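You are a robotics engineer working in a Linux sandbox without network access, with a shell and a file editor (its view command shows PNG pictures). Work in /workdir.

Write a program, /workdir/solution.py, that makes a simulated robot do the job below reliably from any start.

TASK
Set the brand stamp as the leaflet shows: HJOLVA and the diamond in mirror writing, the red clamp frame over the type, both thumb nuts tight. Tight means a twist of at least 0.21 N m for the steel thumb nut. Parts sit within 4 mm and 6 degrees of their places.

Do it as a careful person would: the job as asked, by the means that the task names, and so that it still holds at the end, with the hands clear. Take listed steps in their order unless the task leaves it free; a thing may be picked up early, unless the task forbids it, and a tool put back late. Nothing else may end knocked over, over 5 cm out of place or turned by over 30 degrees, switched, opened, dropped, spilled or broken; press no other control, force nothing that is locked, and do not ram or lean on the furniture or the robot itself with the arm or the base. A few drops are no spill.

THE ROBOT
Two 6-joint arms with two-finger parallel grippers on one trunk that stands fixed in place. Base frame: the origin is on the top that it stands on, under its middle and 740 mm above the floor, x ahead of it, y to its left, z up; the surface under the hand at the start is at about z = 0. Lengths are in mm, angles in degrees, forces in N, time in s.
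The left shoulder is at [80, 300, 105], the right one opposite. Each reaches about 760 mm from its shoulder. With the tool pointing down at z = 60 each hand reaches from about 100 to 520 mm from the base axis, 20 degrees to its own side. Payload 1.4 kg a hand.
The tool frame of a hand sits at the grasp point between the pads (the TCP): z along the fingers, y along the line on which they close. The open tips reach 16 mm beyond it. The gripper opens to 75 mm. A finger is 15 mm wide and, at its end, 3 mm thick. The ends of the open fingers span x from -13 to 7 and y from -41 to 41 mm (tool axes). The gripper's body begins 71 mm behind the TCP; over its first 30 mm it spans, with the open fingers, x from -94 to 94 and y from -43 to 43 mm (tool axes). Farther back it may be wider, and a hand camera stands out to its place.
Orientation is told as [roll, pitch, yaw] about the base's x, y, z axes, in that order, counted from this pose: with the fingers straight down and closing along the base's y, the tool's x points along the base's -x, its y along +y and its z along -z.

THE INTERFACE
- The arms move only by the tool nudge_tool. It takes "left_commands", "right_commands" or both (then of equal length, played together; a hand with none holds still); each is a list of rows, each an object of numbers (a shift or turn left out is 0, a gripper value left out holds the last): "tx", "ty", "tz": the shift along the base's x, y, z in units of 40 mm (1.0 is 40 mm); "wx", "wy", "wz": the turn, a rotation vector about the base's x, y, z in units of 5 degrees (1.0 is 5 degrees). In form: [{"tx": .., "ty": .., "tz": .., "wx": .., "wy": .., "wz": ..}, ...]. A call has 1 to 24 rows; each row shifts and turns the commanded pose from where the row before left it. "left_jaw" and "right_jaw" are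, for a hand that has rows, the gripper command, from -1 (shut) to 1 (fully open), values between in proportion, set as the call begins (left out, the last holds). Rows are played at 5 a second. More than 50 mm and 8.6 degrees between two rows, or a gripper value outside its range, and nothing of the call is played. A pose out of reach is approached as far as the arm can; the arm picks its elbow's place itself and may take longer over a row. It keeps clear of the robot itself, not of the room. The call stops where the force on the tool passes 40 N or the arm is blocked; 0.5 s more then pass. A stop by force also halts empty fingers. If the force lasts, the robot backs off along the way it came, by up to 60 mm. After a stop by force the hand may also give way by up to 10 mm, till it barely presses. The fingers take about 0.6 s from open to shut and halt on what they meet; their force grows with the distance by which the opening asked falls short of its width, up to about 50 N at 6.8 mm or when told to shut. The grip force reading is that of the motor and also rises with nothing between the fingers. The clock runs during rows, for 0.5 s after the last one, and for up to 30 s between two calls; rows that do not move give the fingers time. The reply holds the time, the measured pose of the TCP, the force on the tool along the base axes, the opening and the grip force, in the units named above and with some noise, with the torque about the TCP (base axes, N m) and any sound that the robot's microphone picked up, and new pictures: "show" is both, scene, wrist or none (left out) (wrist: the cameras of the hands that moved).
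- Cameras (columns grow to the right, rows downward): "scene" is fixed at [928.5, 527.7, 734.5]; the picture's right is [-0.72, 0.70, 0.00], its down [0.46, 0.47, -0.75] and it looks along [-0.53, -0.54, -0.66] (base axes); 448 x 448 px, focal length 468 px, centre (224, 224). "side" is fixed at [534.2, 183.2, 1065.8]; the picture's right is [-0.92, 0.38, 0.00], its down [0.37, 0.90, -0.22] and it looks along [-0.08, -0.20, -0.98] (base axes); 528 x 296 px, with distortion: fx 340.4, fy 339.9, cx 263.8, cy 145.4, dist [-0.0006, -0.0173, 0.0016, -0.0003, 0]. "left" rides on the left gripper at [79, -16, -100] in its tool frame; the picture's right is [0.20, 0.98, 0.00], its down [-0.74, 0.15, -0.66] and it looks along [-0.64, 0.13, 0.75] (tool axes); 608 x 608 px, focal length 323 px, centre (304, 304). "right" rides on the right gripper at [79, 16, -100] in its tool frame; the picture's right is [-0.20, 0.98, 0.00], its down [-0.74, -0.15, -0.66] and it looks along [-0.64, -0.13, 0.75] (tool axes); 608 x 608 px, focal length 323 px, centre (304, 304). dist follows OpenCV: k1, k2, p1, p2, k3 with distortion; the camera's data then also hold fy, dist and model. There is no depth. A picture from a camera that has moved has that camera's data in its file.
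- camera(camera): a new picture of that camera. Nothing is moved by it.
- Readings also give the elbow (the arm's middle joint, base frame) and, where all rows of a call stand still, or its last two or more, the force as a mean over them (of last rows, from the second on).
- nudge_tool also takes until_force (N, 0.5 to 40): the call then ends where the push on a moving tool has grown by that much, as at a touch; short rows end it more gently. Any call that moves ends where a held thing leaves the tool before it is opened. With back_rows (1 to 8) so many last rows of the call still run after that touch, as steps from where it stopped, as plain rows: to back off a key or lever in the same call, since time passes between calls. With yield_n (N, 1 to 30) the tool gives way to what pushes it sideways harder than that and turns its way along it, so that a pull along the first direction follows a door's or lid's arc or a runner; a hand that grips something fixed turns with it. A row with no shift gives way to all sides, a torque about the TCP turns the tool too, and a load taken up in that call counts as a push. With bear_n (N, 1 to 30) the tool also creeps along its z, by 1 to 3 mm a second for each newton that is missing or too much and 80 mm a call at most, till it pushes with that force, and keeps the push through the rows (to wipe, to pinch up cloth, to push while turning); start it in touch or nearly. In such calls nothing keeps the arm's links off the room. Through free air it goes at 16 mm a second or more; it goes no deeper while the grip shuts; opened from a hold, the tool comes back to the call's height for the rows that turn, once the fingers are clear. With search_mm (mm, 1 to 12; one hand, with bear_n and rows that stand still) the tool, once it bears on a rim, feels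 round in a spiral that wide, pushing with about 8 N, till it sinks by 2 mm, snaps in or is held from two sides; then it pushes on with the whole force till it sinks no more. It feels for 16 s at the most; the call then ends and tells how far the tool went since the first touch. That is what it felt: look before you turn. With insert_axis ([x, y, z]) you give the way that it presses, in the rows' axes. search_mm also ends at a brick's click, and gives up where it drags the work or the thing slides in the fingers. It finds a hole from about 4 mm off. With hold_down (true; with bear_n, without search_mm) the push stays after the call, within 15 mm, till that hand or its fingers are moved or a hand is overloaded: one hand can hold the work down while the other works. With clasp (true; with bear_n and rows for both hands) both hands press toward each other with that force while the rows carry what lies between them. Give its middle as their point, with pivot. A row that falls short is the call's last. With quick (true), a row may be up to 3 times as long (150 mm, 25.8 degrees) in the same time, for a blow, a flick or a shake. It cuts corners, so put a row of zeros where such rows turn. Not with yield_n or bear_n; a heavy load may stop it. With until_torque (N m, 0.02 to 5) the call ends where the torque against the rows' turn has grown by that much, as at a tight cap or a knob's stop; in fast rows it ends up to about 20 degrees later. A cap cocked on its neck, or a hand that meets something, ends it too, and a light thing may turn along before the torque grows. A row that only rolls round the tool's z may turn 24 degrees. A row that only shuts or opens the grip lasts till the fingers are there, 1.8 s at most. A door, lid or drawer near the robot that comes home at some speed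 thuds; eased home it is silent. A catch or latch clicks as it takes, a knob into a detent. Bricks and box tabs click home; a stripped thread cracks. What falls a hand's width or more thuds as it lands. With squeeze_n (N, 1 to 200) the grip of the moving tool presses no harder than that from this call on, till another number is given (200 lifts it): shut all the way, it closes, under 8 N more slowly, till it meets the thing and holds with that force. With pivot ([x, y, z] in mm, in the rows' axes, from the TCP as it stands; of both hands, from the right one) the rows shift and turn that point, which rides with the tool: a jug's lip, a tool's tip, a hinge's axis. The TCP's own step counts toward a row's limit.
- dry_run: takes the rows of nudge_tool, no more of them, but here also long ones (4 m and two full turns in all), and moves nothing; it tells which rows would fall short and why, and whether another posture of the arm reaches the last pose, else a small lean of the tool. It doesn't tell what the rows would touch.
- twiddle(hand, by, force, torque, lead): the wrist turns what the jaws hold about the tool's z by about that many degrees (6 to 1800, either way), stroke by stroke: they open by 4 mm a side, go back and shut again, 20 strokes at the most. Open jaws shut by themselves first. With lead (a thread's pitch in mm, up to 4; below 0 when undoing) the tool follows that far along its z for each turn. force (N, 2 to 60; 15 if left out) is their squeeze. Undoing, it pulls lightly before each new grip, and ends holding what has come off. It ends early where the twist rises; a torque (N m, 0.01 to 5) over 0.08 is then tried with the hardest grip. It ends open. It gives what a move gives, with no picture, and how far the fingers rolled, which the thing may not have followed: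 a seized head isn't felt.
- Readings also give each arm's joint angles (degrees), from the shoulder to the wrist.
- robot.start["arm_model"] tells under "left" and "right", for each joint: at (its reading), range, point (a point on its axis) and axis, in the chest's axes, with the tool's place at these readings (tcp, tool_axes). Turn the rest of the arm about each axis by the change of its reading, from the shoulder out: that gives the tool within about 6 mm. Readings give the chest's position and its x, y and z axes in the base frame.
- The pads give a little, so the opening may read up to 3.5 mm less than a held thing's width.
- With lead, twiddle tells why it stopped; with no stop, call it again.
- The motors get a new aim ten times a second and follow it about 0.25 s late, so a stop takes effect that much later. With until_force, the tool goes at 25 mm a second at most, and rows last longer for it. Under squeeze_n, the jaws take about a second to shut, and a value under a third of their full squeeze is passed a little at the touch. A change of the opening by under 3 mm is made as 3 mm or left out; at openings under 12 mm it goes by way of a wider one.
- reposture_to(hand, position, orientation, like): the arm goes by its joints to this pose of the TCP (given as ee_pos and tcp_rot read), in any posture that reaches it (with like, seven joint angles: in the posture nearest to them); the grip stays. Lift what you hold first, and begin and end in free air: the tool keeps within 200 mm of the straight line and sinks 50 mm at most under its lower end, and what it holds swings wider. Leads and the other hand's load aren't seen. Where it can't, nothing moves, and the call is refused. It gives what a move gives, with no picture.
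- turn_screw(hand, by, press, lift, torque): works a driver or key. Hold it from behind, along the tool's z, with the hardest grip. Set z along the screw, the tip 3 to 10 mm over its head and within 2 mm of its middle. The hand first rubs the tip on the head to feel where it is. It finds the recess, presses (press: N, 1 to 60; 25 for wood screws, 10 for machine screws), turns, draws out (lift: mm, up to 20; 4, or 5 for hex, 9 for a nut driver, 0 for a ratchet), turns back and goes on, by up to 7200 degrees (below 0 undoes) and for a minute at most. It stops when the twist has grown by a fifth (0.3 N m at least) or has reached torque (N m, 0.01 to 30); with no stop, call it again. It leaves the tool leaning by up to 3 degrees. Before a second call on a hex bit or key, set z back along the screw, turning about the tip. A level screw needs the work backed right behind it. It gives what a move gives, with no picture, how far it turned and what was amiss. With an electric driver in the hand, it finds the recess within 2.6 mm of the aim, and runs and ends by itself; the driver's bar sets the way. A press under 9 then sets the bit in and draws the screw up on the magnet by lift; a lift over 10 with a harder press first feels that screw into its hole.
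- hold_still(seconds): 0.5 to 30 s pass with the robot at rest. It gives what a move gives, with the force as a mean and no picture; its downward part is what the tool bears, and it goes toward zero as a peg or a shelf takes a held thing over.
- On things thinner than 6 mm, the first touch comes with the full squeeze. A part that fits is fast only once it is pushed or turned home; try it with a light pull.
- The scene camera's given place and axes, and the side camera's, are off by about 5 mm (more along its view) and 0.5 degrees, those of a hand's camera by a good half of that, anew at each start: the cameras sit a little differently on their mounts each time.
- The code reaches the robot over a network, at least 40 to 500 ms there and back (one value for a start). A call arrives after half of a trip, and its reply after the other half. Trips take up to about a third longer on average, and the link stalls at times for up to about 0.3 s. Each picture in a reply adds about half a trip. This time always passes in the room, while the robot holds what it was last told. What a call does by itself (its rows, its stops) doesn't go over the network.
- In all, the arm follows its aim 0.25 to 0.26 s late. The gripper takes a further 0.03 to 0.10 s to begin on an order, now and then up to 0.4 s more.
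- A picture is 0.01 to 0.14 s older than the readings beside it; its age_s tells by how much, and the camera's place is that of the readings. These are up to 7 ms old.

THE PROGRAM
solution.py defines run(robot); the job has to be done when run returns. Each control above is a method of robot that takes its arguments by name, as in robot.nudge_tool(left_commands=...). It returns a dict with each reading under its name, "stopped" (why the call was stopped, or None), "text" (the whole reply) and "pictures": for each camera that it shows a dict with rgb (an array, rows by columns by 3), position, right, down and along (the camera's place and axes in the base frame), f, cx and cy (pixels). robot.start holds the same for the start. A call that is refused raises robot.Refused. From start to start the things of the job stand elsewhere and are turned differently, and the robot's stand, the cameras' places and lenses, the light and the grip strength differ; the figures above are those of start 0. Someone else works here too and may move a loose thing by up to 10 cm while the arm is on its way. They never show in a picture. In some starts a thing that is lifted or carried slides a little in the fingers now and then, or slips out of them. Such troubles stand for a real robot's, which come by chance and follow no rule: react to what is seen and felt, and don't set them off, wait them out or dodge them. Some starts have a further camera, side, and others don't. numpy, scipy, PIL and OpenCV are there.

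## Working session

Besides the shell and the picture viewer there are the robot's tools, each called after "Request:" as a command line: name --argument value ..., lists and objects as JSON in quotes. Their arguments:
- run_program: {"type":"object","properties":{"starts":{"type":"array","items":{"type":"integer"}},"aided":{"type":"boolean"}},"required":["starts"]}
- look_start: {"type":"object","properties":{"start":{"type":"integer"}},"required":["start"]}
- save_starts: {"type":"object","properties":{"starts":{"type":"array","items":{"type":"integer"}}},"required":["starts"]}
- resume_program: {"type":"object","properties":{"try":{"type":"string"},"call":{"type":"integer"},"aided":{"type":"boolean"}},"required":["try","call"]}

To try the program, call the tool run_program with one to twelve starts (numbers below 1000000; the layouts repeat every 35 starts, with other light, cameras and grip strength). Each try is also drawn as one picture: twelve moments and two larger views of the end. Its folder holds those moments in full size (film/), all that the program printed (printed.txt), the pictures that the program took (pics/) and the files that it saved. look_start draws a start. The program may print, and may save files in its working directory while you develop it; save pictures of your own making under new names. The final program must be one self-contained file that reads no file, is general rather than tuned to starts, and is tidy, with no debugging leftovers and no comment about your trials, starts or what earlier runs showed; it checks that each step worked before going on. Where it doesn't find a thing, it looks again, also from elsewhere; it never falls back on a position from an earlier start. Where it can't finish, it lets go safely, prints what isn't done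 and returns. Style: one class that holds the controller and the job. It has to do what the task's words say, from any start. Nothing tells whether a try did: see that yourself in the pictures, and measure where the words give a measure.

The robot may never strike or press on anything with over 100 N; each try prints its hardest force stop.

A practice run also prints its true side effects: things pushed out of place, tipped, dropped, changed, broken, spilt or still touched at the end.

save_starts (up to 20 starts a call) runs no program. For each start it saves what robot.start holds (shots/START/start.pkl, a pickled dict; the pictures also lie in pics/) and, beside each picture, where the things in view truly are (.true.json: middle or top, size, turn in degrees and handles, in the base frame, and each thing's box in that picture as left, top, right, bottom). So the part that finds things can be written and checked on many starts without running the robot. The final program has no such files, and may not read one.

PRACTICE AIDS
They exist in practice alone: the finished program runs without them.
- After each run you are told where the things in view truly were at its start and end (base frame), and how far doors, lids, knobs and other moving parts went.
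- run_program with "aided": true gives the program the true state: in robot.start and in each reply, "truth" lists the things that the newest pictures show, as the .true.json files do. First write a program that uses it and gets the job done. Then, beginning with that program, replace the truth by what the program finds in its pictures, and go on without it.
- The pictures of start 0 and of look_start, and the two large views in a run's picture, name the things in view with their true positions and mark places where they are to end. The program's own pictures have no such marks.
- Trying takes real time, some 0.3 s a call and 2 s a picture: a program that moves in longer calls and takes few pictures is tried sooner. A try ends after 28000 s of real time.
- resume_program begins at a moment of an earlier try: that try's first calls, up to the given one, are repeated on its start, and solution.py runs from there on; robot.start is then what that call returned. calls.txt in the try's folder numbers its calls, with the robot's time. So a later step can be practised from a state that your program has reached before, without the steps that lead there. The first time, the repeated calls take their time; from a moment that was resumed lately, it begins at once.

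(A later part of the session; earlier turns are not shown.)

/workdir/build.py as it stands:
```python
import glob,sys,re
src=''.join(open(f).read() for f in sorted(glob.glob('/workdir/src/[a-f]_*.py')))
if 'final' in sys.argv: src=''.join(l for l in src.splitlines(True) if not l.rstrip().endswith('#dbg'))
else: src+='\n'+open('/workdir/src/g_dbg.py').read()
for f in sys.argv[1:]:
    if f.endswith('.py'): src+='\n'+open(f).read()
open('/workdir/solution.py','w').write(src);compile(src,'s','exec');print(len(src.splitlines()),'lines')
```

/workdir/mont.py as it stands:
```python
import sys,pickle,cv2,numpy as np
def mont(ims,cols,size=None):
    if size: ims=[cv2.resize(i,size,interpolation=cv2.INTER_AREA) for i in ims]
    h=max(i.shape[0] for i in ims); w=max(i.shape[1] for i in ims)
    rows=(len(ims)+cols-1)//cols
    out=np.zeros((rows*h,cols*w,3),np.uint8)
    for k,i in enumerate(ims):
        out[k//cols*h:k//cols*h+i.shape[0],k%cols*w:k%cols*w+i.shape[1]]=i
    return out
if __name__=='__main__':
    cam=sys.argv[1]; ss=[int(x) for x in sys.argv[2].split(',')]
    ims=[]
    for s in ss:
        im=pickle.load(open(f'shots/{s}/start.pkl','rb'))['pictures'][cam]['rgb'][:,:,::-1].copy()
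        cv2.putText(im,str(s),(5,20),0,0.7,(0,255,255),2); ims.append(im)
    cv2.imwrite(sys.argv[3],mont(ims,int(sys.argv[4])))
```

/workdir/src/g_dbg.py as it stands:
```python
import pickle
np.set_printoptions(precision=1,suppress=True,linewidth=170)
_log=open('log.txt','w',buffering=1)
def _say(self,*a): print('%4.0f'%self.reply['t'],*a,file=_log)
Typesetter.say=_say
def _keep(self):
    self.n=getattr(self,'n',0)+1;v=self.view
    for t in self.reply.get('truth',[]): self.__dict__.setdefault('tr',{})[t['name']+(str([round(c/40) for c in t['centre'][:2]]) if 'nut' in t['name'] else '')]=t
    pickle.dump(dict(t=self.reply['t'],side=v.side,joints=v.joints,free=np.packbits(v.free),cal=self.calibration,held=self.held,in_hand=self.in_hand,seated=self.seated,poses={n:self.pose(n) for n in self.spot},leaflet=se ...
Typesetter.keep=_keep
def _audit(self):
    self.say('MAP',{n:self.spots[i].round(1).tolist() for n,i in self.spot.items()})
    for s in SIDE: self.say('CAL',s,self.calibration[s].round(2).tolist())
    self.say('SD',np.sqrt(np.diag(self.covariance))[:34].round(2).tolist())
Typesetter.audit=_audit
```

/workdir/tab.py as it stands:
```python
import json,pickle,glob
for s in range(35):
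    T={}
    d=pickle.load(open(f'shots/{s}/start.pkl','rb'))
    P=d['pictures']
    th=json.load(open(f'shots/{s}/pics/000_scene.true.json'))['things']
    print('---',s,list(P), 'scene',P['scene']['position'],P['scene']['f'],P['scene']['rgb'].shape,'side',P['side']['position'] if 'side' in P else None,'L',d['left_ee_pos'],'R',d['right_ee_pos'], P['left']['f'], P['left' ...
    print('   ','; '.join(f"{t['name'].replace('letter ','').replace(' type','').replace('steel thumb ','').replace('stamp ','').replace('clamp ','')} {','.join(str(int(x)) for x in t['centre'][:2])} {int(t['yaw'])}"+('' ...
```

```bash
cd /workdir && python3 build.py && cat lib.py && python3 tab.py | head -80
```

```text
1689 lines
import glob,pickle,json,sys
for _f in sorted(glob.glob('/workdir/src/[a-e]_*.py')): exec(compile(open(_f).read(),_f,'exec'))
from mont import mont
np.set_printoptions(precision=2,suppress=True,linewidth=190)
def tname(t): 
    n=t['name'].replace('letter ','').replace(' type','').replace('steel thumb ','').replace('stamp ','').replace('clamp ','')
    return n.upper() if len(n)==1 else n
def truths(lst):
    out={}
    for t in lst:
        n=tname(t)
        if n=='nut': n='nut 2' if 'nut 1' in out else 'nut 1'
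        out[n]=planar(*t['centre'][:2],t['yaw'])@shift(0,.5*(n=='chase'),0)
    return out
def load_view(run,n):
    d=pickle.load(open(f'/workdir/runs/{run}/v{n:03d}.pkl','rb'));rgb=cv2.imread([f for f in sorted(glob.glob(f'/workdir/runs/{run}/pics/*.png')) if '/000_' not in f][n-1])[...,::-1].copy()
    free=np.unpackbits(d['free']).reshape(608,608)>0;c=d['cal'][d['side']]
    d['mount']=true_mount(d['side'],c);d['tool']=true_tool(d['side'],d['joints'],c);d['camera']=d['tool']@d['mount'];d['rgb']=rgb
    return d,View(d['side'],d['joints'],balanced(rgb,d['camera'],free),free)
def view_at(run,t):
    fs=sorted(glob.glob(f'/workdir/runs/{run}/v*.pkl'));ts=[pickle.load(open(f,'rb'))['t'] for f in fs]
    return int(np.argmin(np.abs(np.array(ts)-t)))+1
def overlay(view,scene,sc=1):
    im=cv2.resize(np.clip(view.image*np.where(view.free,1,.6)[...,None],0,255).astype(np.uint8)[...,::-1].copy(),None,fx=sc,fy=sc,interpolation=cv2.INTER_CUBIC)
    for k,(sh,M) in enumerate(scene):
        p,n,a,b=visible_edges(view,sh,M,scene[:k]+scene[k+1:]) if agreement(view,sh,M)[0]>0 else ([],)*4
        if len(p):
            for u in project(app(M,p)): cv2.circle(im,tuple(np.round(((u+.5)*sc-.5)*16).astype(int).tolist()),14,(0,255,0),-1,cv2.LINE_AA,4)
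    return im
--- 0 ['scene', 'right', 'left', 'side'] scene [928.5 527.7 734.5] 468.1 (448, 448, 3) side [ 534.2  183.2 1065.8] L [397.9, 292.9, 113.4] R [389.0, -219.8, 121.8] 322.7 (608, 608, 3)
    chase 644,-152 -10; diamond 263,-133 11; a 594,17 -3; v 550,146 -149; l 37,-141 -72; o 656,87 -126; j 403,-183 174; h 367,-99 -84; frame 368,87 -1; nut 474,-45 -89; nut 80,0 -148; leaflet 411,-351 -177
--- 1 ['scene', 'right', 'left', 'side'] scene [-382.  -876.9  824. ] 615.4 (448, 448, 3) side [ 137.8  -52.5 1087.5] L [396.5, 292.5, 112.7] R [398.3, -294.7, 121.1] 322.7 (608, 608, 3)
    chase 382,43 -90; diamond 333,-362 -162; a 447,-221 70; v 373,314 -141; l 193,-100 11; o 266,228 29; j 478,-9 32; h 422,411 -152; frame 138,94 3; nut 395,253 80; nut 229,13 83; trial roll 690,-500 -130; leaflet 657,20 -88
--- 2 ['scene', 'right', 'left', 'side'] scene [555.8 516.1 922.3] 506.9 (448, 448, 3) side [  10.  -164.  1058.1] L [396.7, 292.9, 104.8] R [398.5, -293.7, 123.2] 322.7 (608, 608, 3)
    chase 394,69 -104; diamond 522,-272 -174; a 396,-156 30; v 308,320 -150; l 270,-275 -60; o 514,51 23; j 161,38 -109; h 374,277 160; frame 270,1 91; nut 416,389 24; nut 340,-169 -106; leaflet 649,109 -90; trial roll 690,-500 -130
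--- 3 ['scene', 'right', 'left', 'side'] scene [957.6 361.1 765.3] 522.7 (448, 448, 3) side [356.  240.3 985.8] L [398.9, 293.1, 112.8] R [387.1, -220.1, 122.5] 322.7 (608, 608, 3)
    chase 659,14 0; diamond 438,-39 -40; a 359,-159 90; v 565,-192 90; l 189,-114 -115; o 522,-119 -151; j 152,-2 7; h 477,-205 80; frame 247,93 -170; nut 474,20 103; nut 274,-27 -165; leaflet 444,-352 -177
--- 4 ['scene', 'right', 'left', 'side'] scene [-213.4 -508.6  703.2] 450.9 (448, 448, 3) side [  33.9  194.2 1062.8] L [398.2, 293.6, 113.3] R [398.0, -294.6, 121.6] 322.7 (608, 608, 3)
    chase 323,69 -96; diamond 480,-113 -116; a 131,-28 92; v 450,219 147; l 257,-133 89; o 344,479 -51; j 447,-4 53; h 160,365 -56; frame 215,100 -90; nut 427,149 -117; nut 333,-118 -60; leaflet 591,145 -89; trial roll 640,-450 -130
--- 5 ['scene', 'right', 'left', 'side'] scene [569.8 623.2 799. ] 463.5 (448, 448, 3) side [ 108.4   29.6 1037.4] L [265.5, 468.5, 113.0] R [399.0, -294.2, 121.4] 322.7 (608, 608, 3)
    chase 397,107 -94; diamond 315,-132 168; a 450,-196 150; v 355,469 71; l 425,-137 -71; o 436,357 73; j 233,-108 64; h 480,292 -14; frame 212,207 116; nut 238,404 -88; nut 304,-33 86; trial roll 690,-400 -130
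--- 6 ['scene', 'right', 'left', 'side'] scene [  61.1 -541.3  816.9] 576.5 (448, 448, 3) side [ 107.7  134.6 1067.6] L [397.1, 293.5, 112.7] R [397.5, -293.4, 121.3] 322.7 (608, 608, 3)
    chase 380,50 -90; diamond 266,-260 -70; a 434,-257 130; v 295,182 155; l 332,-306 -96; o 292,436 149; j 429,-143 175; h 494,80 -2; frame 136,90 -92; nut 482,158 -22; nut 229,-32 117; leaflet 638,63 -93; trial roll 690,-500 -130
--- 7 ['scene', 'right', 'left', 'side'] scene [ -75.3 -373.2  927.6] 539.6 (448, 448, 3) side [ 279.   197.4 1109. ] L [198.8, 521.5, 112.5] R [398.3, -293.9, 122.1] 322.7 (608, 608, 3)
    chase 401,241 -92; diamond 184,120 176; a 165,-92 -175; v 156,412 -150; l 238,-41 81; o 403,502 108; j 399,-111 102; h 459,495 151; frame 292,221 -87; nut 310,416 151; nut 222,243 -174; trial roll 690,-350 -130
--- 8 ['scene', 'right', 'left', 'side'] scene [-93.9 633.7 824.8] 455.4 (448, 448, 3) side [  57.3  -70.3 1082. ] L [398.2, 292.9, 109.4] R [399.2, -294.0, 121.6] 322.7 (608, 608, 3)
    chase 170,29 -110; diamond 311,-224 126; a 498,-282 153; v 279,365 -102; l 400,-141 47; o 168,391 -48; j 373,-218 118; h 341,220 59; frame 362,42 -72; nut 371,362 -112; nut 180,-241 77; leaflet 638,96 -85; trial roll 690,-500 -130
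--- 9 ['scene', 'right', 'left', 'side'] scene [ 589.9 -444.1  785.2] 405.5 (448, 448, 3) side [  90.7   46.  1033.3] L [398.3, 293.4, 115.1] R [398.0, -293.5, 122.6] 322.7 (608, 608, 3)
    chase 387,56 89; diamond 173,-14 66; a 301,-131 -129; v 321,408 102; l 463,-101 73; o 479,7 -153; j 174,-120 -47; h 497,156 72; frame 190,224 91; nut 300,66 53; nut 493,-185 107; leaflet 649,97 -92; trial roll 690,-500 -130
--- 10 ['scene', 'right', 'left', 'side'] scene [ 743.7 -369.9  829.5] 531.8 (448, 448, 3) side [  82.  -333.3 1263.3] L [387.0, 220.4, 123.3] R [398.4, -294.3, 122.0] 322.7 (608, 608, 3)
    chase 306,83 -10; diamond 609,161 -134; a 491,114 -154; v 123,-9 56; l 662,88 -136; o 406,-121 29; j 467,197 -175; h 113,86 -18; frame 376,-34 -1; nut 297,187 -18; nut 461,-179 -131; leaflet 478,340 -4
--- 11 ['scene', 'right', 'left', 'side'] scene [-251.2  669.3 1101.6] 615.4 (448, 448, 3) side [   4.7 -110.1  993.7] L [398.3, 293.3, 114.4] R [397.9, -293.0, 122.1] 322.7 (608, 608, 3)
    chase 412,20 81; diamond 268,-130 -153; a 420,-251 -48; v 388,377 148; l 328,-228 -140; o 386,252 -37; j 198,-81 153; h 462,270 -6; frame 273,122 -95; nut 172,323 74; nut 157,8 116; leaflet 614,17 -86; trial roll 690,-500 -130
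--- 12 ['scene', 'right', 'left', 'side'] scene [-695.5 -201.9  920.8] 615.4 (448, 448, 3) side [  79.2  186.5 1082.3] L [398.2, 294.1, 125.4] R [306.0, -294.2, 124.7] 322.7 (608, 608, 3)
    chase 406,97 -138; diamond 269,-71 -34; a 248,183 84; v 587,144 -123; l 500,57 -156; o 452,355 117; j 184,246 55; h 605,234 -83; frame 320,147 -137; nut 450,272 88; nut 162,-63 -169; trial roll 276,-488 -175; leaflet 577,-84 -137
--- 13 ['scene', 'right', 'left', 'side'] scene [-132.5 -262.   845.2] 556.9 (448, 448, 3) side [ 400.1 -147.8 1344.1] L [397.1, 292.6, 112.8] R [399.2, -293.8, 121.3] 322.7 (608, 608, 3)
    chase 366,59 -97; diamond 313,-233 -176; a 448,-149 -150; v 181,286 50; l 173,-8 124; o 423,265 -25; j 364,-136 -10; h 370,352 -95; frame 246,47 -89; nut 321,269 -19; nut 106,-82 164; leaflet 629,107 -98
--- 14 ['scene', 'right', 'left', 'side'] scene [-612.2 -219.5  805. ] 615.4 (448, 448, 3) side [ 313.4  304.3 1010.5] L [397.6, 294.3, 112.7] R [398.7, -293.3, 121.5] 322.7 (608, 608, 3)
    chase 462,139 -141; diamond 245,262 -119; a 252,-26 -87; v 501,359 -82; l 159,3 63; o 312,237 71; j 333,-84 -28; h 611,134 -2; frame 362,188 -133; nut 380,396 -130; nut 238,-158 80; leaflet 665,-37 -133
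--- 15 ['scene', 'right', 'left', 'side'] scene [ 330.6 1159.7 1101.6] 615.4 (448, 448, 3) side [ 132.8  286.4 1114.8] L [398.3, 292.8, 110.3] R [398.8, -293.9, 121.4] 322.7 (608, 608, 3)
    chase 402,132 -139; diamond 393,-150 107; a 185,207 53; v 518,394 -41; l 194,76 -125; o 288,205 -74; j 244,19 -49; h 666,320 54; frame 423,464 -112; nut 571,156 -14; nut 295,-17 125; trial roll 276,-488 -175; leaflet 634,-16 -128
--- 16 ['scene', 'right', 'left', 'side'] scene [582.1 486.1 815.6] 491.8 (448, 448, 3) side [ 44.6 -54.7 982.9] L [398.5, 293.1, 117.5] R [398.6, -293.8, 124.9] 322.7 (608, 608, 3)
    chase 370,32 94; diamond 476,-67 41; a 471,7 28; v 332,288 -40; l 489,107 -52; o 127,239 -13; j 340,-212 41; h 422,315 -128; frame 251,63 -87; nut 161,341 -25; nut 182,-78 -22; leaflet 643,61 -92; trial roll 690,-500 -130
--- 17 ['scene', 'right', 'left', 'side'] scene [ 640.5 -518.3  759.8] 541.8 (448, 448, 3) side [-43.8  -7.7 957.9] L [398.3, 292.3, 113.2] R [398.4, -293.2, 121.2] 322.7 (608, 608, 3)
    chase 391,23 -86; diamond 113,0 -107; a 297,-324 159; v 411,305 -108; l 144,-244 -93; o 209,193 -109; j 374,-295 -141; h 206,-7 158; frame 279,102 -93; nut 504,207 77; nut 490,52 62; leaflet 649,-24 -91; trial roll 690,-500 -130
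--- 18 ['scene', 'right', 'left', 'side'] scene [988.1 372.7 740.6] 413.6 (448, 448, 3) side [332.7 381.2 970. ] L [398.1, 293.6, 122.2] R [387.7, -219.7, 121.9] 322.7 (608, 608, 3)
    chase 400,-69 -177; diamond 197,-14 -97; a 449,-167 19; v 641,20 111; l 156,-72 61; o 627,-172 38; j 396,-224 73; h 689,-93 -18; frame 348,164 -150; nut 573,103 3; nut 350,-162 154; leaflet 396,-359 180
--- 19 ['scene', 'right', 'left', 'side'] scene [ 668.8 -383.6  792. ] 504.6 (448, 448, 3) side [  90.2  -58.4 1026.2] L [395.2, 293.4, 118.1] R [399.0, -293.1, 121.2] 322.7 (608, 608, 3)
    chase 371,111 -100; diamond 472,-65 154; a 542,-155 -75; v 169,265 -69; l 403,-145 94; o 273,273 170; j 305,-179 112; h 476,158 178; frame 205,73 -73; nut 325,450 -112; nut 107,-88 19; leaflet 618,127 -90; trial roll 690,-450 -130
--- 20 ['scene', 'right', 'left', 'side'] scene [-461.7 -792.  1308.3] 615.4 (448, 448, 3) side [ 70.4  -4.8 996.6] L [397.9, 293.3, 113.1] R [398.8, -293.4, 121.1] 322.7 (608, 608, 3)
    chase 390,14 -86; diamond 478,16 37; a 313,-232 53; v 399,394 -70; l 195,-160 -29; o 341,333 31; j 305,-150 158; h 431,214 131; frame 247,226 -175; nut 471,102 -83; nut 390,-238 -25; leaflet 638,41 -85; trial roll 690,-500 -130
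--- 21 ['scene', 'right', 'left', 'side'] scene [-118.6 -338.6  877. ] 517.9 (448, 448, 3) side [ 360.8  379.7 1375.7] L [397.0, 293.0, 116.9] R [397.1, -293.4, 123.6] 322.7 (608, 608, 3)
    chase 386,114 89; diamond 482,-33 -142; a 407,-101 -54; v 251,335 -22; l 380,-160 -52; o 436,434 148; j 227,-189 -8; h 328,425 -133; frame 181,92 -107; nut 456,367 -156; nut 297,99 -140; leaflet 636,115 -88; trial roll 690,-450 -130
--- 22 ['scene', 'right', 'left', 'side'] scene [  99.7 -421.1  851.3] 484.2 (448, 448, 3) side [ 461.    78.6 1007.9] L [398.8, 292.4, 112.3] R [398.7, -294.2, 121.0] 322.7 (608, 608, 3)
    chase 367,104 90; diamond 593,-95 -28; a 268,-54 131; v 196,169 -4; l 297,-137 35; o 213,356 -95; j 460,131 -19; h 159,263 -53; frame 277,156 -90; nut 364,307 -50; nut 185,25 117; leaflet 652,178 -88; trial roll 690,-400 -130
--- 23 ['scene', 'right', 'left', 'side'] scene [1051.   661.   994.2] 615.4 (448, 448, 3) side [426.4 198.5 996.1] L [397.8, 293.3, 116.2] R [299.9, -242.3, 124.8] 322.7 (608, 608, 3)
    chase 470,-158 -167; diamond 337,-55 22; a 525,104 -49; v 711,42 129; l 203,-61 75; o 489,-44 166; j 208,64 -48; h 377,122 38; frame 447,25 -180; nut 701,-141 -57; nut 244,-149 168; leaflet 454,-353 -177; trial roll -100,-390 140
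--- 24 ['scene', 'right', 'left', 'side'] scene [-140.4 -383.8  815.1] 486.0 (448, 448, 3) side [ 120.8  111.9 1042.5] L [396.7, 293.1, 112.4] R [398.1, -293.7, 120.7] 322.7 (608, 608, 3)
    chase 441,222 -77; diamond 234,-15 -7; a 396,-350 57; v 374,-62 -28; l 309,-76 -119; o 298,198 -178; j 493,-71 89; h 441,1 117; frame 343,-195 8; nut 273,411 -142; nut 267,-353 -162; leaflet 648,45 -94
--- 25 ['scene', 'right', 'left', 'side'] scene [  -12.1 -1044.8  1368.6] 615.4 (448, 448, 3) side [ -23.4  227.2 1369. ] L [398.5, 293.4, 113.6] R [398.5, -293.7, 121.2] 322.7 (608, 608, 3)
    chase 394,94 -85; diamond 345,-319 -12; a 316,-133 144; v 258,154 103; l 498,111 -82; o 322,366 -32; j 314,-221 -54; h 261,412 -98; frame 210,-28 102; nut 478,374 23; nut 434,-98 32; leaflet 649,32 -88; trial roll 690,-500 -130
--- 26 ['scene', 'right', 'left', 'side'] scene [-281.1  319.9  672.7] 505.4 (448, 448, 3) side [ 103.4 -357.4 1389.3] L [306.0, 293.1, 124.9] R [397.9, -293.1, 122.4] 322.7 (608, 608, 3)
    chase 400,37 132; diamond 329,-9 -125; a 480,-214 -152; v 179,-51 85; l 612,-351 -21; o 59,129 -18; j 407,-209 94; h 219,84 90; frame 380,-328 -52; nut 148,39 -30; nut 586,-184 -117; leaflet 573,127 -49
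--- 27 ['scene', 'right', 'left', 'side'] scene [-282.8 1261.6 1143. ] 615.4 (448, 448, 3) side [-107.7   84.8 1017.8] L [398.5, 293.2, 113.3] R [397.4, -294.4, 122.1] 322.7 (608, 608, 3)
    chase 330,50 -90; diamond 438,-5 -104; a 396,-245 -11; v 183,288 -123; l 475,107 -29; o 92,18 54; j 104,-167 -102; h 293,261 -177; frame 219,16 -78; nut 312,394 9; nut 236,-354 -93; leaflet 610,138 -89; trial roll 640,-500 -130
--- 28 ['scene', 'right', 'left', 'side'] scene [ 647.7  700.9 1045.5] 615.4 (448, 448, 3) side [-25.  -39.7 994.1] L [398.0, 294.2, 109.0] R [398.1, -294.2, 125.4] 322.7 (608, 608, 3)
    chase 363,50 -84; diamond 207,-125 60; a 330,-172 55; v 459,39 158; l 316,-277 124; o 328,273 107; j 155,4 23; h 457,116 -174; frame 265,50 -90; nut 185,160 -137; nut 485,-201 -82; leaflet 609,62 -88; trial roll 690,-500 -130
--- 29 ['scene', 'right', 'left', 'side'] scene [-1026.3   -92.5  1064.7] 615.4 (448, 448, 3) side [ 514.7  250.1 1436. ] L [398.1, 293.0, 113.1] R [398.7, -293.9, 121.3] 322.7 (608, 608, 3)
    chase 438,115 -134; diamond 161,225 18; a 427,-30 108; v 495,13 -77; l 245,137 -167; o 681,208 -24; j 251,-20 152; h 592,156 42; frame 409,368 -169; nut 542,307 -87; nut 287,-121 -36; trial roll 276,-488 -175; leaflet 653,-38 -139
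--- 30 ['scene', 'right', 'left', 'side'] scene [-274.3 -190.8  720.2] 556.6 (448, 448, 3) side [ 317.4  519.4 1353. ] L [398.4, 293.0, 124.1] R [306.1, -294.1, 125.4] 322.7 (608, 608, 3)
    chase 491,56 -124; diamond 261,-4 -167; a 304,-56 149; v 645,199 -12; l 206,69 117; o 537,390 -138; j 151,-19 0; h 313,268 -28; frame 375,153 -118; nut 314,400 -27; nut 209,-90 -12; trial roll 276,-488 -175; leaflet 566,-155 -135
--- 31 ['scene', 'right', 'left', 'side'] scene [-419.6  893.4 1338.4] 615.4 (448, 448, 3) side [ 109.    35.5 1039.3] L [397.0, 293.2, 112.3] R [398.7, -293.6, 121.2] 322.7 (608, 608, 3)
    chase 406,71 -90; diamond 348,-362 49; a 529,-185 -59; v 314,296 131; l 236,-135 28; o 151,192 -84; j 170,-217 -9; h 492,196 133; frame 276,44 -101; nut 170,54 163; nut 138,-134 -58; leaflet 640,75 -91; trial roll 690,-500 -130
--- 32 ['scene', 'right', 'left', 'side'] scene [1244.9  178.5  622.2] 508.5 (448, 448, 3) side [ 321.3  258.8 1019.8] L [397.6, 293.3, 113.2] R [388.6, -220.1, 121.6] 322.7 (608, 608, 3)
    chase 404,-84 -169; diamond 181,-223 -41; a 322,-198 38; v 535,208 -173; l 472,147 -37; o 748,-2 2; j 197,-144 -103; h 644,-176 122; frame 452,30 180; nut 799,131 37; nut 222,158 -15; leaflet 455,-356 -178
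--- 33 ['scene', 'right', 'left', 'side'] scene [-138.6 -402.4  856.6] 537.0 (448, 448, 3) side [  62.3  182.7 1013.3] L [396.5, 293.6, 109.8] R [398.2, -293.1, 121.1] 322.7 (608, 608, 3)
    chase 371,27 -92; diamond 311,-310 -140; a 149,-66 177; v 469,112 41; l 466,-109 -76; o 381,226 -75; j 207,-123 168; h 467,267 -138; frame 232,119 -95; nut 420,322 -82; nut 280,-124 41; leaflet 624,47 -85; trial roll 690,-500 -130
--- 34 ['scene', 'right', 'left', 'side'] scene [1108.9  445.4  633.3] 372.4 (448, 448, 3) side [ 350.   214.5 1078.6] L [397.0, 293.1, 113.4] R [387.7, -220.1, 122.0] 322.7 (608, 608, 3)
    chase 468,-94 -174; diamond 277,-245 -9; a 137,-32 86; v 588,-191 -37; l 124,-116 -98; o 676,-93 -76; j 370,179 14; h 598,107 135; frame 505,24 176; nut 466,152 122; nut 242,128 -18; leaflet 571,-342 -178
```

Request:
run_program --starts '[6,1,12,8]' --aided true

```text
start 6: the program crashed; ended at 869 s after 370 calls; force stops 0; side effects: none; picture: runs/015_start6/film.png
truly, at the start (base frame, mm): stamp chase middle [380.0, 50.0, 20.0], turned -90.0 degrees; diamond type middle [266.0, -260.0, 18.0], turned -70.0 degrees; letter a type middle [434.0, -257.0, 18.0], turned 130.0 degrees; letter v type middle [295.0, 182.0, 18.0], turned 155.0 degrees; letter l type middle [332.0, -306.0, 18.0], turned -96.0 degrees; letter o type middle [292.0, 436.0, 18.0], turned 149.0 degrees; letter j type middle [429.0, -143.0, 18.0], turned 175.0 degrees; letter h type middle [494.0, 80.0, 18.0], turned -2.0 degrees; clamp frame middle [136.0, 90.0, 5.0], turned -92.0 degrees; steel thumb nut middle [482.0, 158.0, 6.0], turned -22.0 degrees; steel thumb nut middle [229.0, -32.0, 6.0], turned 117.0 degrees; leaflet middle [638.0, 63.0, 133.0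], turned -93.0 degrees; trial roll middle [690.0, -500.0, 49.0], turned -130.0 degrees
truly, at the end (base frame, mm): stamp chase middle [380.0, 50.0, 20.0], turned -90.0 degrees; diamond type middle [380.0, 126.0, 28.0], turned 90.0 degrees; letter a type middle [380.0, 103.0, 28.0], turned -90.0 degrees; letter v type middle [380.0, 75.0, 28.0], turned -90.0 degrees; letter l type middle [380.0, 51.0, 28.0], turned -90.0 degrees; letter o type middle [380.0, 26.0, 28.0], turned 90.0 degrees; letter j type middle [380.0, 2.0, 28.0], turned -90.0 degrees; letter h type middle [380.0, -21.0, 28.0], turned -90.0 degrees; clamp frame middle [380.0, 49.0, 23.0], turned -90.0 degrees; steel thumb nut middle [373.0, 169.0, 41.0], turned -40.0 degrees; steel thumb nut middle [229.0, -32.0, 6.0], turned 117.0 degrees; leaflet middle [638.0, 63.0, 133.0], turned -93.0 degrees
Trying again: the chase was not seen under the hand.
Trying again: the nut 1 does not go down.
Trying again: the nut 1 does not sit right.
Traceback (most recent call last):
  File "solution.py", line 1673, in run
    Typesetter(robot).set_stamp()
    ~~~~~~~~~~~~~~~~~~~~~~~~~~~^^
  File "solution.py", line 1667, in set_stamp
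    self.persist(lambda nut: self.bring(nut) and self.tighten(nut), name)
    ~~~~~~~~~~~~^^^^^^^^^^^^^^^^^^^^^^^^^^^^^^^^^^^^^^^^^^^^^^^^^^^^^^^^^
  File "solution.py", line 1650, in persist
    if step(name):
       ~~~~^^^^^^
  File "solution.py", line 1667, in <lambda>
    self.persist(lambda nut: self.bring(nut) and self.tighten(nut), name)
                             ~~~~~~~~~~^^^^^
  File "solution.py", line 1555, in bring
    self.search([name])
    ~~~~~~~~~~~^^^^^^^^
  File "solution.py", line 1233, in search
    raise LookupError(f"the {' and the '.join(missing)} cannot be found")
LookupError: the nut 1 cannot be found

start 1: the program ran to its end; ended at 1991 s after 877 calls; force stops 0; side effects: none; picture: runs/015_start1/film.png
truly, at the start (base frame, mm): stamp chase middle [382.0, 43.0, 20.0], turned -90.0 degrees; diamond type middle [333.0, -362.0, 18.0], turned -162.0 degrees; letter a type middle [447.0, -221.0, 18.0], turned 70.0 degrees; letter v type middle [373.0, 314.0, 18.0], turned -141.0 degrees; letter l type middle [193.0, -100.0, 18.0], turned 11.0 degrees; letter o type middle [266.0, 228.0, 18.0], turned 29.0 degrees; letter j type middle [478.0, -9.0, 18.0], turned 32.0 degrees; letter h type middle [422.0, 411.0, 18.0], turned -152.0 degrees; clamp frame middle [138.0, 94.0, 5.0], turned 3.0 degrees; steel thumb nut middle [395.0, 253.0, 6.0], turned 80.0 degrees; steel thumb nut middle [229.0, 13.0, 6.0], turned 83.0 degrees; trial roll middle [690.0, -500.0, 49.0], turned -130.0 degrees; leaflet middle [657.0, 20.0, 133.0], turned -88.0 degrees
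truly, at the end (base frame, mm): stamp chase middle [382.0, 43.0, 20.0], turned -90.0 degrees; diamond type middle [382.0, 119.0, 28.0], turned -90.0 degrees; letter a type middle [382.0, 95.0, 28.0], turned -90.0 degrees; letter v type middle [381.0, 68.0, 28.0], turned -90.0 degrees; letter l type middle [381.0, 44.0, 28.0], turned -90.0 degrees; letter o type middle [381.0, 19.0, 28.0], turned -90.0 degrees; letter j type middle [381.0, -5.0, 28.0], turned -90.0 degrees; letter h type middle [382.0, -28.0, 28.0], turned 90.0 degrees; clamp frame middle [382.0, 43.0, 23.0], turned 90.0 degrees; steel thumb nut middle [382.0, 163.0, 33.0], turned 48.0 degrees; steel thumb nut middle [381.0, -77.0, 33.0], turned 50.0 degrees
Trying again: the fingers did not get hold of the J.
Trying again: the left arm was stopped: stopped in row 18 (left hand): the held thing left the tool; the commanded pose is now the measured one.
Trying again: the left arm was stopped: stopped in row 24 (left hand): the held thing left the tool; the commanded pose is now the measured one.
Trying again: the nut 2 does not come tight.
Trying again: the left arm was stopped: stopped in row 24 (left hand): the held thing left the tool; the commanded pose is now the measured one.
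Trying again: the left arm was stopped: stopped in row 22 (left hand): the held thing left the tool; the commanded pose is now the measured one.

start 12: the program crashed; ended at 542 s after 322 calls; force stops 0; side effects: none; picture: runs/015_start12/film.png
truly, at the start (base frame, mm): stamp chase middle [406.0, 97.0, 20.0], turned -138.0 degrees; diamond type middle [269.0, -71.0, 18.0], turned -34.0 degrees; letter a type middle [248.0, 183.0, 18.0], turned 84.0 degrees; letter v type middle [587.0, 144.0, 18.0], turned -123.0 degrees; letter l type middle [500.0, 57.0, 18.0], turned -156.0 degrees; letter o type middle [452.0, 355.0, 18.0], turned 117.0 degrees; letter j type middle [184.0, 246.0, 18.0], turned 55.0 degrees; letter h type middle [605.0, 234.0, 18.0], turned -83.0 degrees; clamp frame middle [320.0, 147.0, 5.0], turned -137.0 degrees; steel thumb nut middle [450.0, 272.0, 6.0], turned 88.0 degrees; steel thumb nut middle [162.0, -63.0, 6.0], turned -169.0 degrees; trial roll middle [276.0, -488.0, 49.0], turned -175.0 degrees; leaflet middle [577.0, -84.0, 133.0], turned -137.0 degrees
truly, at the end (base frame, mm): stamp chase middle [406.0, 97.0, 20.0], turned -138.0 degrees; diamond type middle [463.0, 148.0, 28.0], turned 42.0 degrees; letter a type middle [446.0, 133.0, 28.0], turned -138.0 degrees; letter v type middle [425.0, 114.0, 28.0], turned -138.0 degrees; letter l type middle [407.0, 98.0, 28.0], turned -138.0 degrees; letter o type middle [388.0, 82.0, 28.0], turned -138.0 degrees; letter j type middle [184.0, 246.0, 18.0], turned 55.0 degrees; letter h type middle [605.0, 234.0, 18.0], turned -83.0 degrees; clamp frame middle [320.0, 147.0, 5.0], turned -137.0 degrees; steel thumb nut middle [450.0, 272.0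, 6.0], turned 88.0 degrees; steel thumb nut middle [162.0, -63.0, 6.0], turned -169.0 degrees; trial roll middle [276.0, -488.0, 49.0], turned -175.0 degrees; leaflet middle [577.0, -84.0, 133.0], turned -137.0 degrees
Trying again: the fingers did not get down beside the J.
Trying again: the left arm did not arrive.
Trying again: the fingers did not get down beside the J.
Trying again: the left arm did not arrive.
Trying again: the fingers did not get down beside the J.
Trying again: the left arm did not arrive.
Trying again: the fingers did not get down beside the J.
Trying again: the left arm did not arrive.
Trying again: the fingers did not get down beside the J.
Trying again: the left arm did not arrive.
Trying again: the fingers did not get down beside the J.
Trying again: the left arm did not arrive.
Trying again: the fingers did not get down beside the J.
Trying again: the left arm did not arrive.
Traceback (most recent call last):
  File "solution.py", line 1673, in run
    Typesetter(robot).set_stamp()
    ~~~~~~~~~~~~~~~~~~~~~~~~~~~^^
  File "solution.py", line 1662, in set_stamp
    self.persist(self.bring, name)
    ~~~~~~~~~~~~^^^^^^^^^^^^^^^^^^
  File "solution.py", line 1657, in persist
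    raise LookupError(f"the {name} has failed too often")
LookupError: the J has failed too often

start 8: the program crashed; ended at 526 s after 225 calls; force stops 0; side effects: none; picture: runs/015_start8/film.png
truly, at the start (base frame, mm): stamp chase middle [170.0, 29.0, 20.0], turned -110.0 degrees; diamond type middle [311.0, -224.0, 18.0], turned 126.0 degrees; letter a type middle [498.0, -282.0, 18.0], turned 153.0 degrees; letter v type middle [279.0, 365.0, 18.0], turned -102.0 degrees; letter l type middle [400.0, -141.0, 18.0], turned 47.0 degrees; letter o type middle [168.0, 391.0, 18.0], turned -48.0 degrees; letter j type middle [373.0, -218.0, 18.0], turned 118.0 degrees; letter h type middle [341.0, 220.0, 18.0], turned 59.0 degrees; clamp frame middle [362.0, 42.0, 5.0], turned -72.0 degrees; steel thumb nut middle [371.0, 362.0, 6.0], turned -112.0 degrees; steel thumb nut middle [180.0, -241.0, 6.0], turned 77.0 degrees; leaflet middle [638.0, 96.0, 133.0], turned -85.0 degrees; trial roll middle [690.0, -500.0, 49.0], turned -130.0 degrees
truly, at the end (base frame, mm): stamp chase middle [170.0, 29.0, 20.0], turned -110.0 degrees; diamond type middle [196.0, 101.0, 28.0], turned -110.0 degrees; letter a type middle [187.0, 76.0, 28.0], turned -111.0 degrees; letter v type middle [279.0, 365.0, 18.0], turned -102.0 degrees; letter l type middle [400.0, -141.0, 18.0], turned 47.0 degrees; letter o type middle [168.0, 391.0, 18.0], turned -48.0 degrees; letter j type middle [373.0, -218.0, 18.0], turned 118.0 degrees; letter h type middle [341.0, 220.0, 18.0], turned 59.0 degrees; clamp frame middle [362.0, 42.0, 5.0], turned -72.0 degrees; steel thumb nut middle [371.0, 362.0, 6.0], turned -112.0 degrees; steel thumb nut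 middle [180.0, -241.0, 6.0], turned 77.0 degrees
Traceback (most recent call last):
  File "solution.py", line 1673, in run
    Typesetter(robot).set_stamp()
    ~~~~~~~~~~~~~~~~~~~~~~~~~~~^^
  File "solution.py", line 1662, in set_stamp
    self.persist(self.bring, name)
    ~~~~~~~~~~~~^^^^^^^^^^^^^^^^^^
  File "solution.py", line 1657, in persist
    raise LookupError(f"the {name} has failed too often")
LookupError: the V has failed too often
```

```bash
cd /workdir && cat runs/015_start6/log.txt | cut -c1-170 | grep -v "  saw .* s [0-9]\{1,2\} $" | sed -n 1,220p
```

```text
  13 leaflet [657.  63. -95.] 0.47
  16 look left
  16   saw J q 0.97 n 35 s inf [ 431.  -142.5   -6.3   -3.1   -3.6  174.1]
  16   saw nut 1 q 0.96 n 52 s inf [492.8 162.5   3.1   0.1  -1.9  -0. ]
  17 look right
  17   no nut 1 q 0.71 n 52 [1. 1.]
  17   saw A q 0.97 n 35 s inf [ 434.3 -271.    -4.9    1.5    3.2  131.7]
  17   saw H q 1.00 n 37 s inf [488.9  69.8 -19.7  -2.   -0.1  -0.4]
  28 look left
  28   saw V q 0.98 n 49 s inf [294.3 183.1  -0.9  -0.5   1.2 155.2]
  28   saw O q 0.78 n 54 s inf [ 291.9  430.7    1.7   -3.9   -1.6 -120.3]
  28   saw chase q 1.00 n 158 s inf [375.   45.9   6.9   0.1  -0.8 -90.8]
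  32 look left
  32   no nut 1 q 0.87 n 52 [1.  0.4]
  32   saw O q 1.00 n 41 s 625 [297.6 444.3  -4.4  -1.2  -1.2 -34.6]
  32   saw frame q 0.99 n 172 s inf [132.6  92.    1.5   0.6   0.4  87.9]
  32   saw nut 2 q 0.90 n 52 s inf [231.9 -34.9  -4.8   1.7   3.    0. ]
  38 look left
  46 look left
  46   no chase q 0.85 n 13 [0. 1.]
  53 look left
  62 look right
  62   saw diamond q 0.97 n 70 s inf [ 266.8 -263.5    0.5    0.1    0.7  110.4]
  62   saw L q 1.00 n 52 s inf [ 334.  -309.8    0.    -0.2    0.2  -95.5]
  68 look right
  68 leaflet [644.1  63.  -93.4] 2.57
  68 MAP {'J': [432.0, -144.2, 175.7], 'nut 1': [482.8, 158.3, -3.2], 'A': [436.7, -260.1, 130.1], 'H': [495.5, 79.9, -1.2], 'V': [295.5, 182.0, 156.2], 'O': [291.4, 434.
  68 CAL left [0.33, 0.52, -0.02, 1.05, -1.07, -2.41, 6.57, 2.1, -0.48, -0.34, -0.89, -2.68, -3.09, 5.11, 0.1, 0.13, 0.16]
  68 CAL right [-0.41, 0.6, -0.14, -1.91, 1.2, 1.93, -6.46, -2.71, 2.38, -0.16, -0.73, -1.41, 0.63, 3.18, 0.06, -0.04, 0.01]
  68 SD [0.22, 0.27, 0.35, 0.34, 0.12, 0.24, 1.09, 1.42, 1.66, 0.16, 0.19, 0.79, 0.84, 0.78, 0.12, 0.15, 0.17, 0.26, 0.3, 0.37, 0.35, 0.29, 0.31, 1.37, 1.39, 2.05, 0.18, 
  68 PLAN diamond 9.0 right [  8.5  -0.   32.4  46.6  -0.  173.9] 0.0 [np.float64(50.0), True]
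  75 look right
  80   pre [ 0.7 -0.9  1.4 -0.   0.   0. ]
  82   shut 25.6
  86 FIT diamond
  95 look right
  95   in hand [ 1.6  1.8  4.7 -0.   1.9  0.1] q 0.96 n 51
  95   chase [-0.   0.6  0.4] -0.00 127
 106   hover [-71.4   2.5  24.4   5.8  -0.   -0. ] x -71.3
 111   wall [-71.4   0.1  14.8   6.6  -0.3  -0.2]
 115   down [-69.5   0.2   8.9  -0.1  -0.3  -0.2]
 118   packed [-78.3  -0.2   9.6   0.1   0.1   0.1] x -76.3
 126 look right
 126   chase [-0.2 -0.   0.1] 0.11 151
 126   seat diamond [-1.2 -0.7 -1.6 -0.9 -1.3  0.5] q 0.92 n 53
 126 PLAN A 6.4 right [  5.5  -0.   32.4  46.6  -0.  173.9] 0.0 [np.float64(50.0), True]
 134 look right
 134   no nut 1 q 0.66 n 53 [1.  0.5]
 139   pre [ 1.1 -0.3  0.2  0.1 -0.1 -0. ]
 141   shut 25.6
 145 FIT A
 153 look right
 153   in hand [-0.3  1.7  0.9 -0.5  1.   0.5] q 0.97 n 71
 153   chase [0.1 0.5 0.7] -0.02 118
 164   hover [-47.3   2.6  25.7   5.8  -0.1   0. ] x -47.8
 169   wall [-45.3   0.6  10.8   5.8  -0.5  -0.1]
 174   down [-45.4   0.7   8.4  -0.2  -0.5  -0.3]
 176   packed [-55.4   0.4   9.2   0.2   0.1  -0. ] x -52.8
 184 look right
 184   no nut 1 q 0.75 n 52 [1. 1.]
 184   chase [-0.2 -0.2  0.2] 0.13 158
 184   seat A [-3.7 -0.2 -2.6 -1.  -0.1  0.3] q 0.91 n 76
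 184 PLAN V 9.5 left [  1.9  -0.   32.   15.7  -0.  179.3] 0.0 [np.float64(50.0), False]
 194 look left
 199   pre [ 0.8  0.3  0.9 -0.3 -0.   0.2]
 201   shut 25.6
 204 RELAY V [280. 120.   0.   0.   0.  60.]
 210 look left
 210   in hand [-1.7  0.1  0.1  0.5  0.1 -0. ] q 0.97 n 68
 221 PLAN V 4.4 left [ -1.9   0.   32.    0.  -10.    0. ] 0.0 [np.float64(50.0), True]
 230 look left
 236   pre [-0.6  0.3  0.4 -0.1 -0.   0. ]
 238   shut 25.6
 241 FIT V
 249 look left
 249   in hand [-1.1  0.1  0.1 -0.3  0.3 -0. ] q 0.99 n 67
 249   chase [0.1 0.4 1.4] -0.01 152
 254   hover [-19.8   3.1  25.    6.3   0.1   0. ] x -20.3
 259   wall [-20.3  -0.3  12.    6.2   0.4   0.1]
 264   down [-20.7  -0.7   7.9  -0.3   0.1  -0. ]
 267   packed [-26.2  -1.4   8.5  -0.7   0.3  -0. ] x -25.3
 273 look left
 273   chase [0.  0.5 1.5] 0.09 167
 273   seat V [ 1.4  0.  -2.8 -0.4  0.2 -0. ] q 0.97 n 86
 273 PLAN L 7.5 right [  6.8  -0.   32.4  31.3  -0.  177.3] 0.0 [np.float64(50.0), True]
 284 look right
 289   pre [0.8 0.2 0.5 0.1 0.2 0. ]
 291   shut 25.6
 294 FIT L
 300 look right
 300   in hand [-1.6  0.6  1.3 -0.4  0.5  0.3] q 0.93 n 55
 300   chase [-0.1  0.   1.2] -0.03 132
 307   hover [ 5.1  2.3 25.   6.1 -0.3 -0. ] x 5.1
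 312   wall [ 7.1  0.5 10.1  5.7 -0.4 -0.2]
 317   down [ 7.1  0.3  8.3 -0.1 -0.6 -0.2]
 320   packed [-3.8 -0.3  9.1  0.  -0.1  0.2] x -1.3
 326 look right
 326   no nut 1 q 0.64 n 53 [1.  0.7]
 326   chase [-0.2  0.3  0.7] -0.02 149
 326   seat L [-1.2 -0.4 -1.8 -0.8  0.5  0.5] q 0.95 n 55
 326 PLAN O 4.8 left [  3.8  -0.   32.4  31.3  -0.  177.3] 0.0 [np.float64(50.0), True]
 336 look left
 336   no nut 1 q 0.87 n 52 [1.  0.6]
 336   saw O q 0.99 n 77 s 1595 [291.3 438.8  -3.7  -0.7   0.2 -30.8]
 336 PLAN O 4.2 left [ -3.8   0.   32.4   0.  -20.    0. ] 0.0 [np.float64(50.0), True]
 342 look left
 342   no nut 1 q 0.65 n 52 [1.  0.6]
 349   pre [-1.2 -0.1 -0.1 -0.1  0.1  0.2]
 351   shut 25.6
 354 FIT O
 360 look left
 360   in hand [-0.5  0.2 -0.4 -0.2 -0.1  0.1] q 0.95 n 61
 360   chase [-0.4  0.2  0.8] -0.02 128
 366   hover [28.3  3.8 27.   6.1  0.2  0.2] x 28.7
 372   wall [27.2  0.4 12.5  6.2  0.7  0.3]
 376   down [26.8 -0.1  8.  -0.1  0.6  0.1]
 379   packed [22.  -0.9  8.3 -0.3  0.3  0.1] x 23.7
 386 look left
 386   chase [0.1 1.2 0.9] 0.06 175
 386   seat O [ 2.7 -0.2 -2.7 -0.5  0.1 -0.2] q 0.99 n 72
 386 PLAN J 5.6 right [  6.8  -0.   32.4  31.3  -0.  177.3] 0.0 [np.float64(50.0), True]
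 395 look right
 400   pre [ 0.8  0.1 -0.6  0.1 -0.1  0. ]
 402   shut 25.6
 406 FIT J
 411 look right
 411   in hand [-1.5  0.6 -0.8 -0.3  1.2 -0.1] q 1.00 n 38
 411   chase [ 0.1 -0.2  1.1] -0.03 178
 417   hover [56.3  2.8 26.   6.2 -0.2 -0.3] x 55.4
 423   wall [57.   0.6 11.5  6.2  0.1 -0.3]
 427   down [57.5  0.2  8.7  0.  -0.2 -0.3]
 430   packed [45.4 -0.3  9.4  0.1  0.2  0.3] x 47.7
 437 look right
 437   chase [ 0.1 -0.2  0.6] -0.05 164
 437   seat J [-1.9 -0.1 -2.2 -0.4  1.3  0.5] q 0.88 n 58
 437 PLAN H 5.2 left [ -3.8   0.   32.4   0.  -20.    0. ] 0.0 [np.float64(50.0), True]
 447 look left
 447   no chase q 0.93 n 27 [0. 1.]
 456   pre [ 0.9 -0.3  1.7  0.1  0.2  0.1]
 458   shut 25.6
 461 FIT H
 467 look left
 467   in hand [ 0.4 -0.1  1.5 -0.7 -3.3 -0.2] q 0.83 n 81
 467   chase [-0.2  0.4  1.4] -0.02 111
 480   hover [75.9  3.4 27.1  6.1 -0.   0.1] x 75.2
 488   wall [71.3 -0.1 10.5  5.4 -0.2 -0.3]
 492   down [71.4 -0.6  8.6 -0.6  0.4 -0.2]
 492   packed [71.4 -0.6  8.6 -0.6  0.4 -0.2] x 70.2
 498 look left
 498   chase [0.1 1.  0.4] 0.04 153
 498   seat H [ 2.5 -0.1 -2.5 -0.6  0.  -0.4] q 0.92 n 85
 498 PLAN frame 5.0 left [  1.9  -0.   18.5  15.7  -0.  179.3] 0.0 [np.float64(75.0), True]
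 503 look left
 509   pre [ 0.5  0.5  1.  -0.   0.2 -0.1]
 512   shut 53.6
 515 FIT frame
 520 look left
 520   in hand [ 0.2  0.2  1.2  0.   0.5 -0.3] q 0.96 n 147
 520   no chase q 0.92 n 114 [0.1 0.6]
 526 look left
 526   in hand [-0.  -0.7 -1.6 -3.6 -0.2  0. ] q 0.92 n 76
 526 TROUBLE the chase was not seen under the hand
 530 FIT frame
 536 look left
 536   in hand [-0.2  0.3  0.2  0.4  0.5 -0.1] q 0.89 n 156
 536   chase [-0.5 -0.3  0.2] 0.09 121
 545   hover [  0.3  -4.7  54.4  -0.2 -15.4 179.3]
 551   wall [ -0.1   1.5  39.    0.2 -15.2 179.2]
 557   down [ -0.4   0.2  24.9   0.7   0.8 179.8]
 559   down [  0.1   0.1  17.8   0.4   1.1 179.9]
 566 look left
 566   chase [0.3 1.  0.8] 0.04 197
 566   seat frame [1.1 0.5 0.1 2.4 0.2 0.1] q 0.92 n 156
 566 PLAN nut 1 2.7 left [ -3.5   1.3  18.9  -3.5 -19.8 -19.8] 0.0 [np.float64(52.0), True]
 572 look left
 572   no chase q 0.59 n 46 [0. 1.]
 581   pre [ 0.5 -0.5  2.  -0.   0.2 -0.1]
 583   shut 26.8
 586 FIT nut 1
 589 look left
 589   in hand [ 1.3  0.1  0.4  0.1 -0.5  0. ] q 0.95 n 40
 589   chase [-0.4 -0.7 -0.4] -0.10 115
 600   hover [-119.1    1.1   42.4   -0.     0.1   80. ]
 604   down [-117.5    0.6   37.5   -0.1    0.    79.8]
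 609   down [-116.9    0.8   37.9    0.1    0.    79.7]
 614   down [-117.2    1.3   37.9    0.1   -0.1   79.8]
 619   down [-111.1   12.4   38.4    0.8   -2.9   79.8]
 619 TROUBLE the nut 1 does not go down
 623 FIT nut 1
 625 look left
 625   in hand [ 3.2 -0.7 -1.9 -0.2 -0.9  0. ] q 0.98 n 43
 625   chase [-0.1  0.2 -0.5] -0.05 123
 637   hover [-118.8    2.2   42.4    0.1    0.1   79.9]
 641   down [-118.9    1.1   36.     0.1    0.1   79.9]
 647 look left
 647   no nut 1 q 0.60 n 68 [1.  0.9]
 650 look left
 650   no nut 1 q 0.61 n 69 [1.  0.9]
 655 look left
 655   no nut 1 q 0.64 n 69 [1.  0.9]
 655 TROUBLE the nut 1 does not sit right
 662 look left
 668 look left
 674 look left
 678 look left
 684 look left
 684   no nut 1 q 0.66 n 44 [0.6 1. ]
 689 look left
 689   no chase q 0.59 n 91 [0.1 0.5]
 695 look left
 702 look left
 710 look right
 715 look right
 715   no chase q 0.52 n 54 [0.5 0.8]
 725 look left
 725   no chase q 0.53 n 90 [0.9 0.7]
 735 look left
 735   no chase q 0.57 n 77 [0.  0.8]
 741 look left
 751 look left
```

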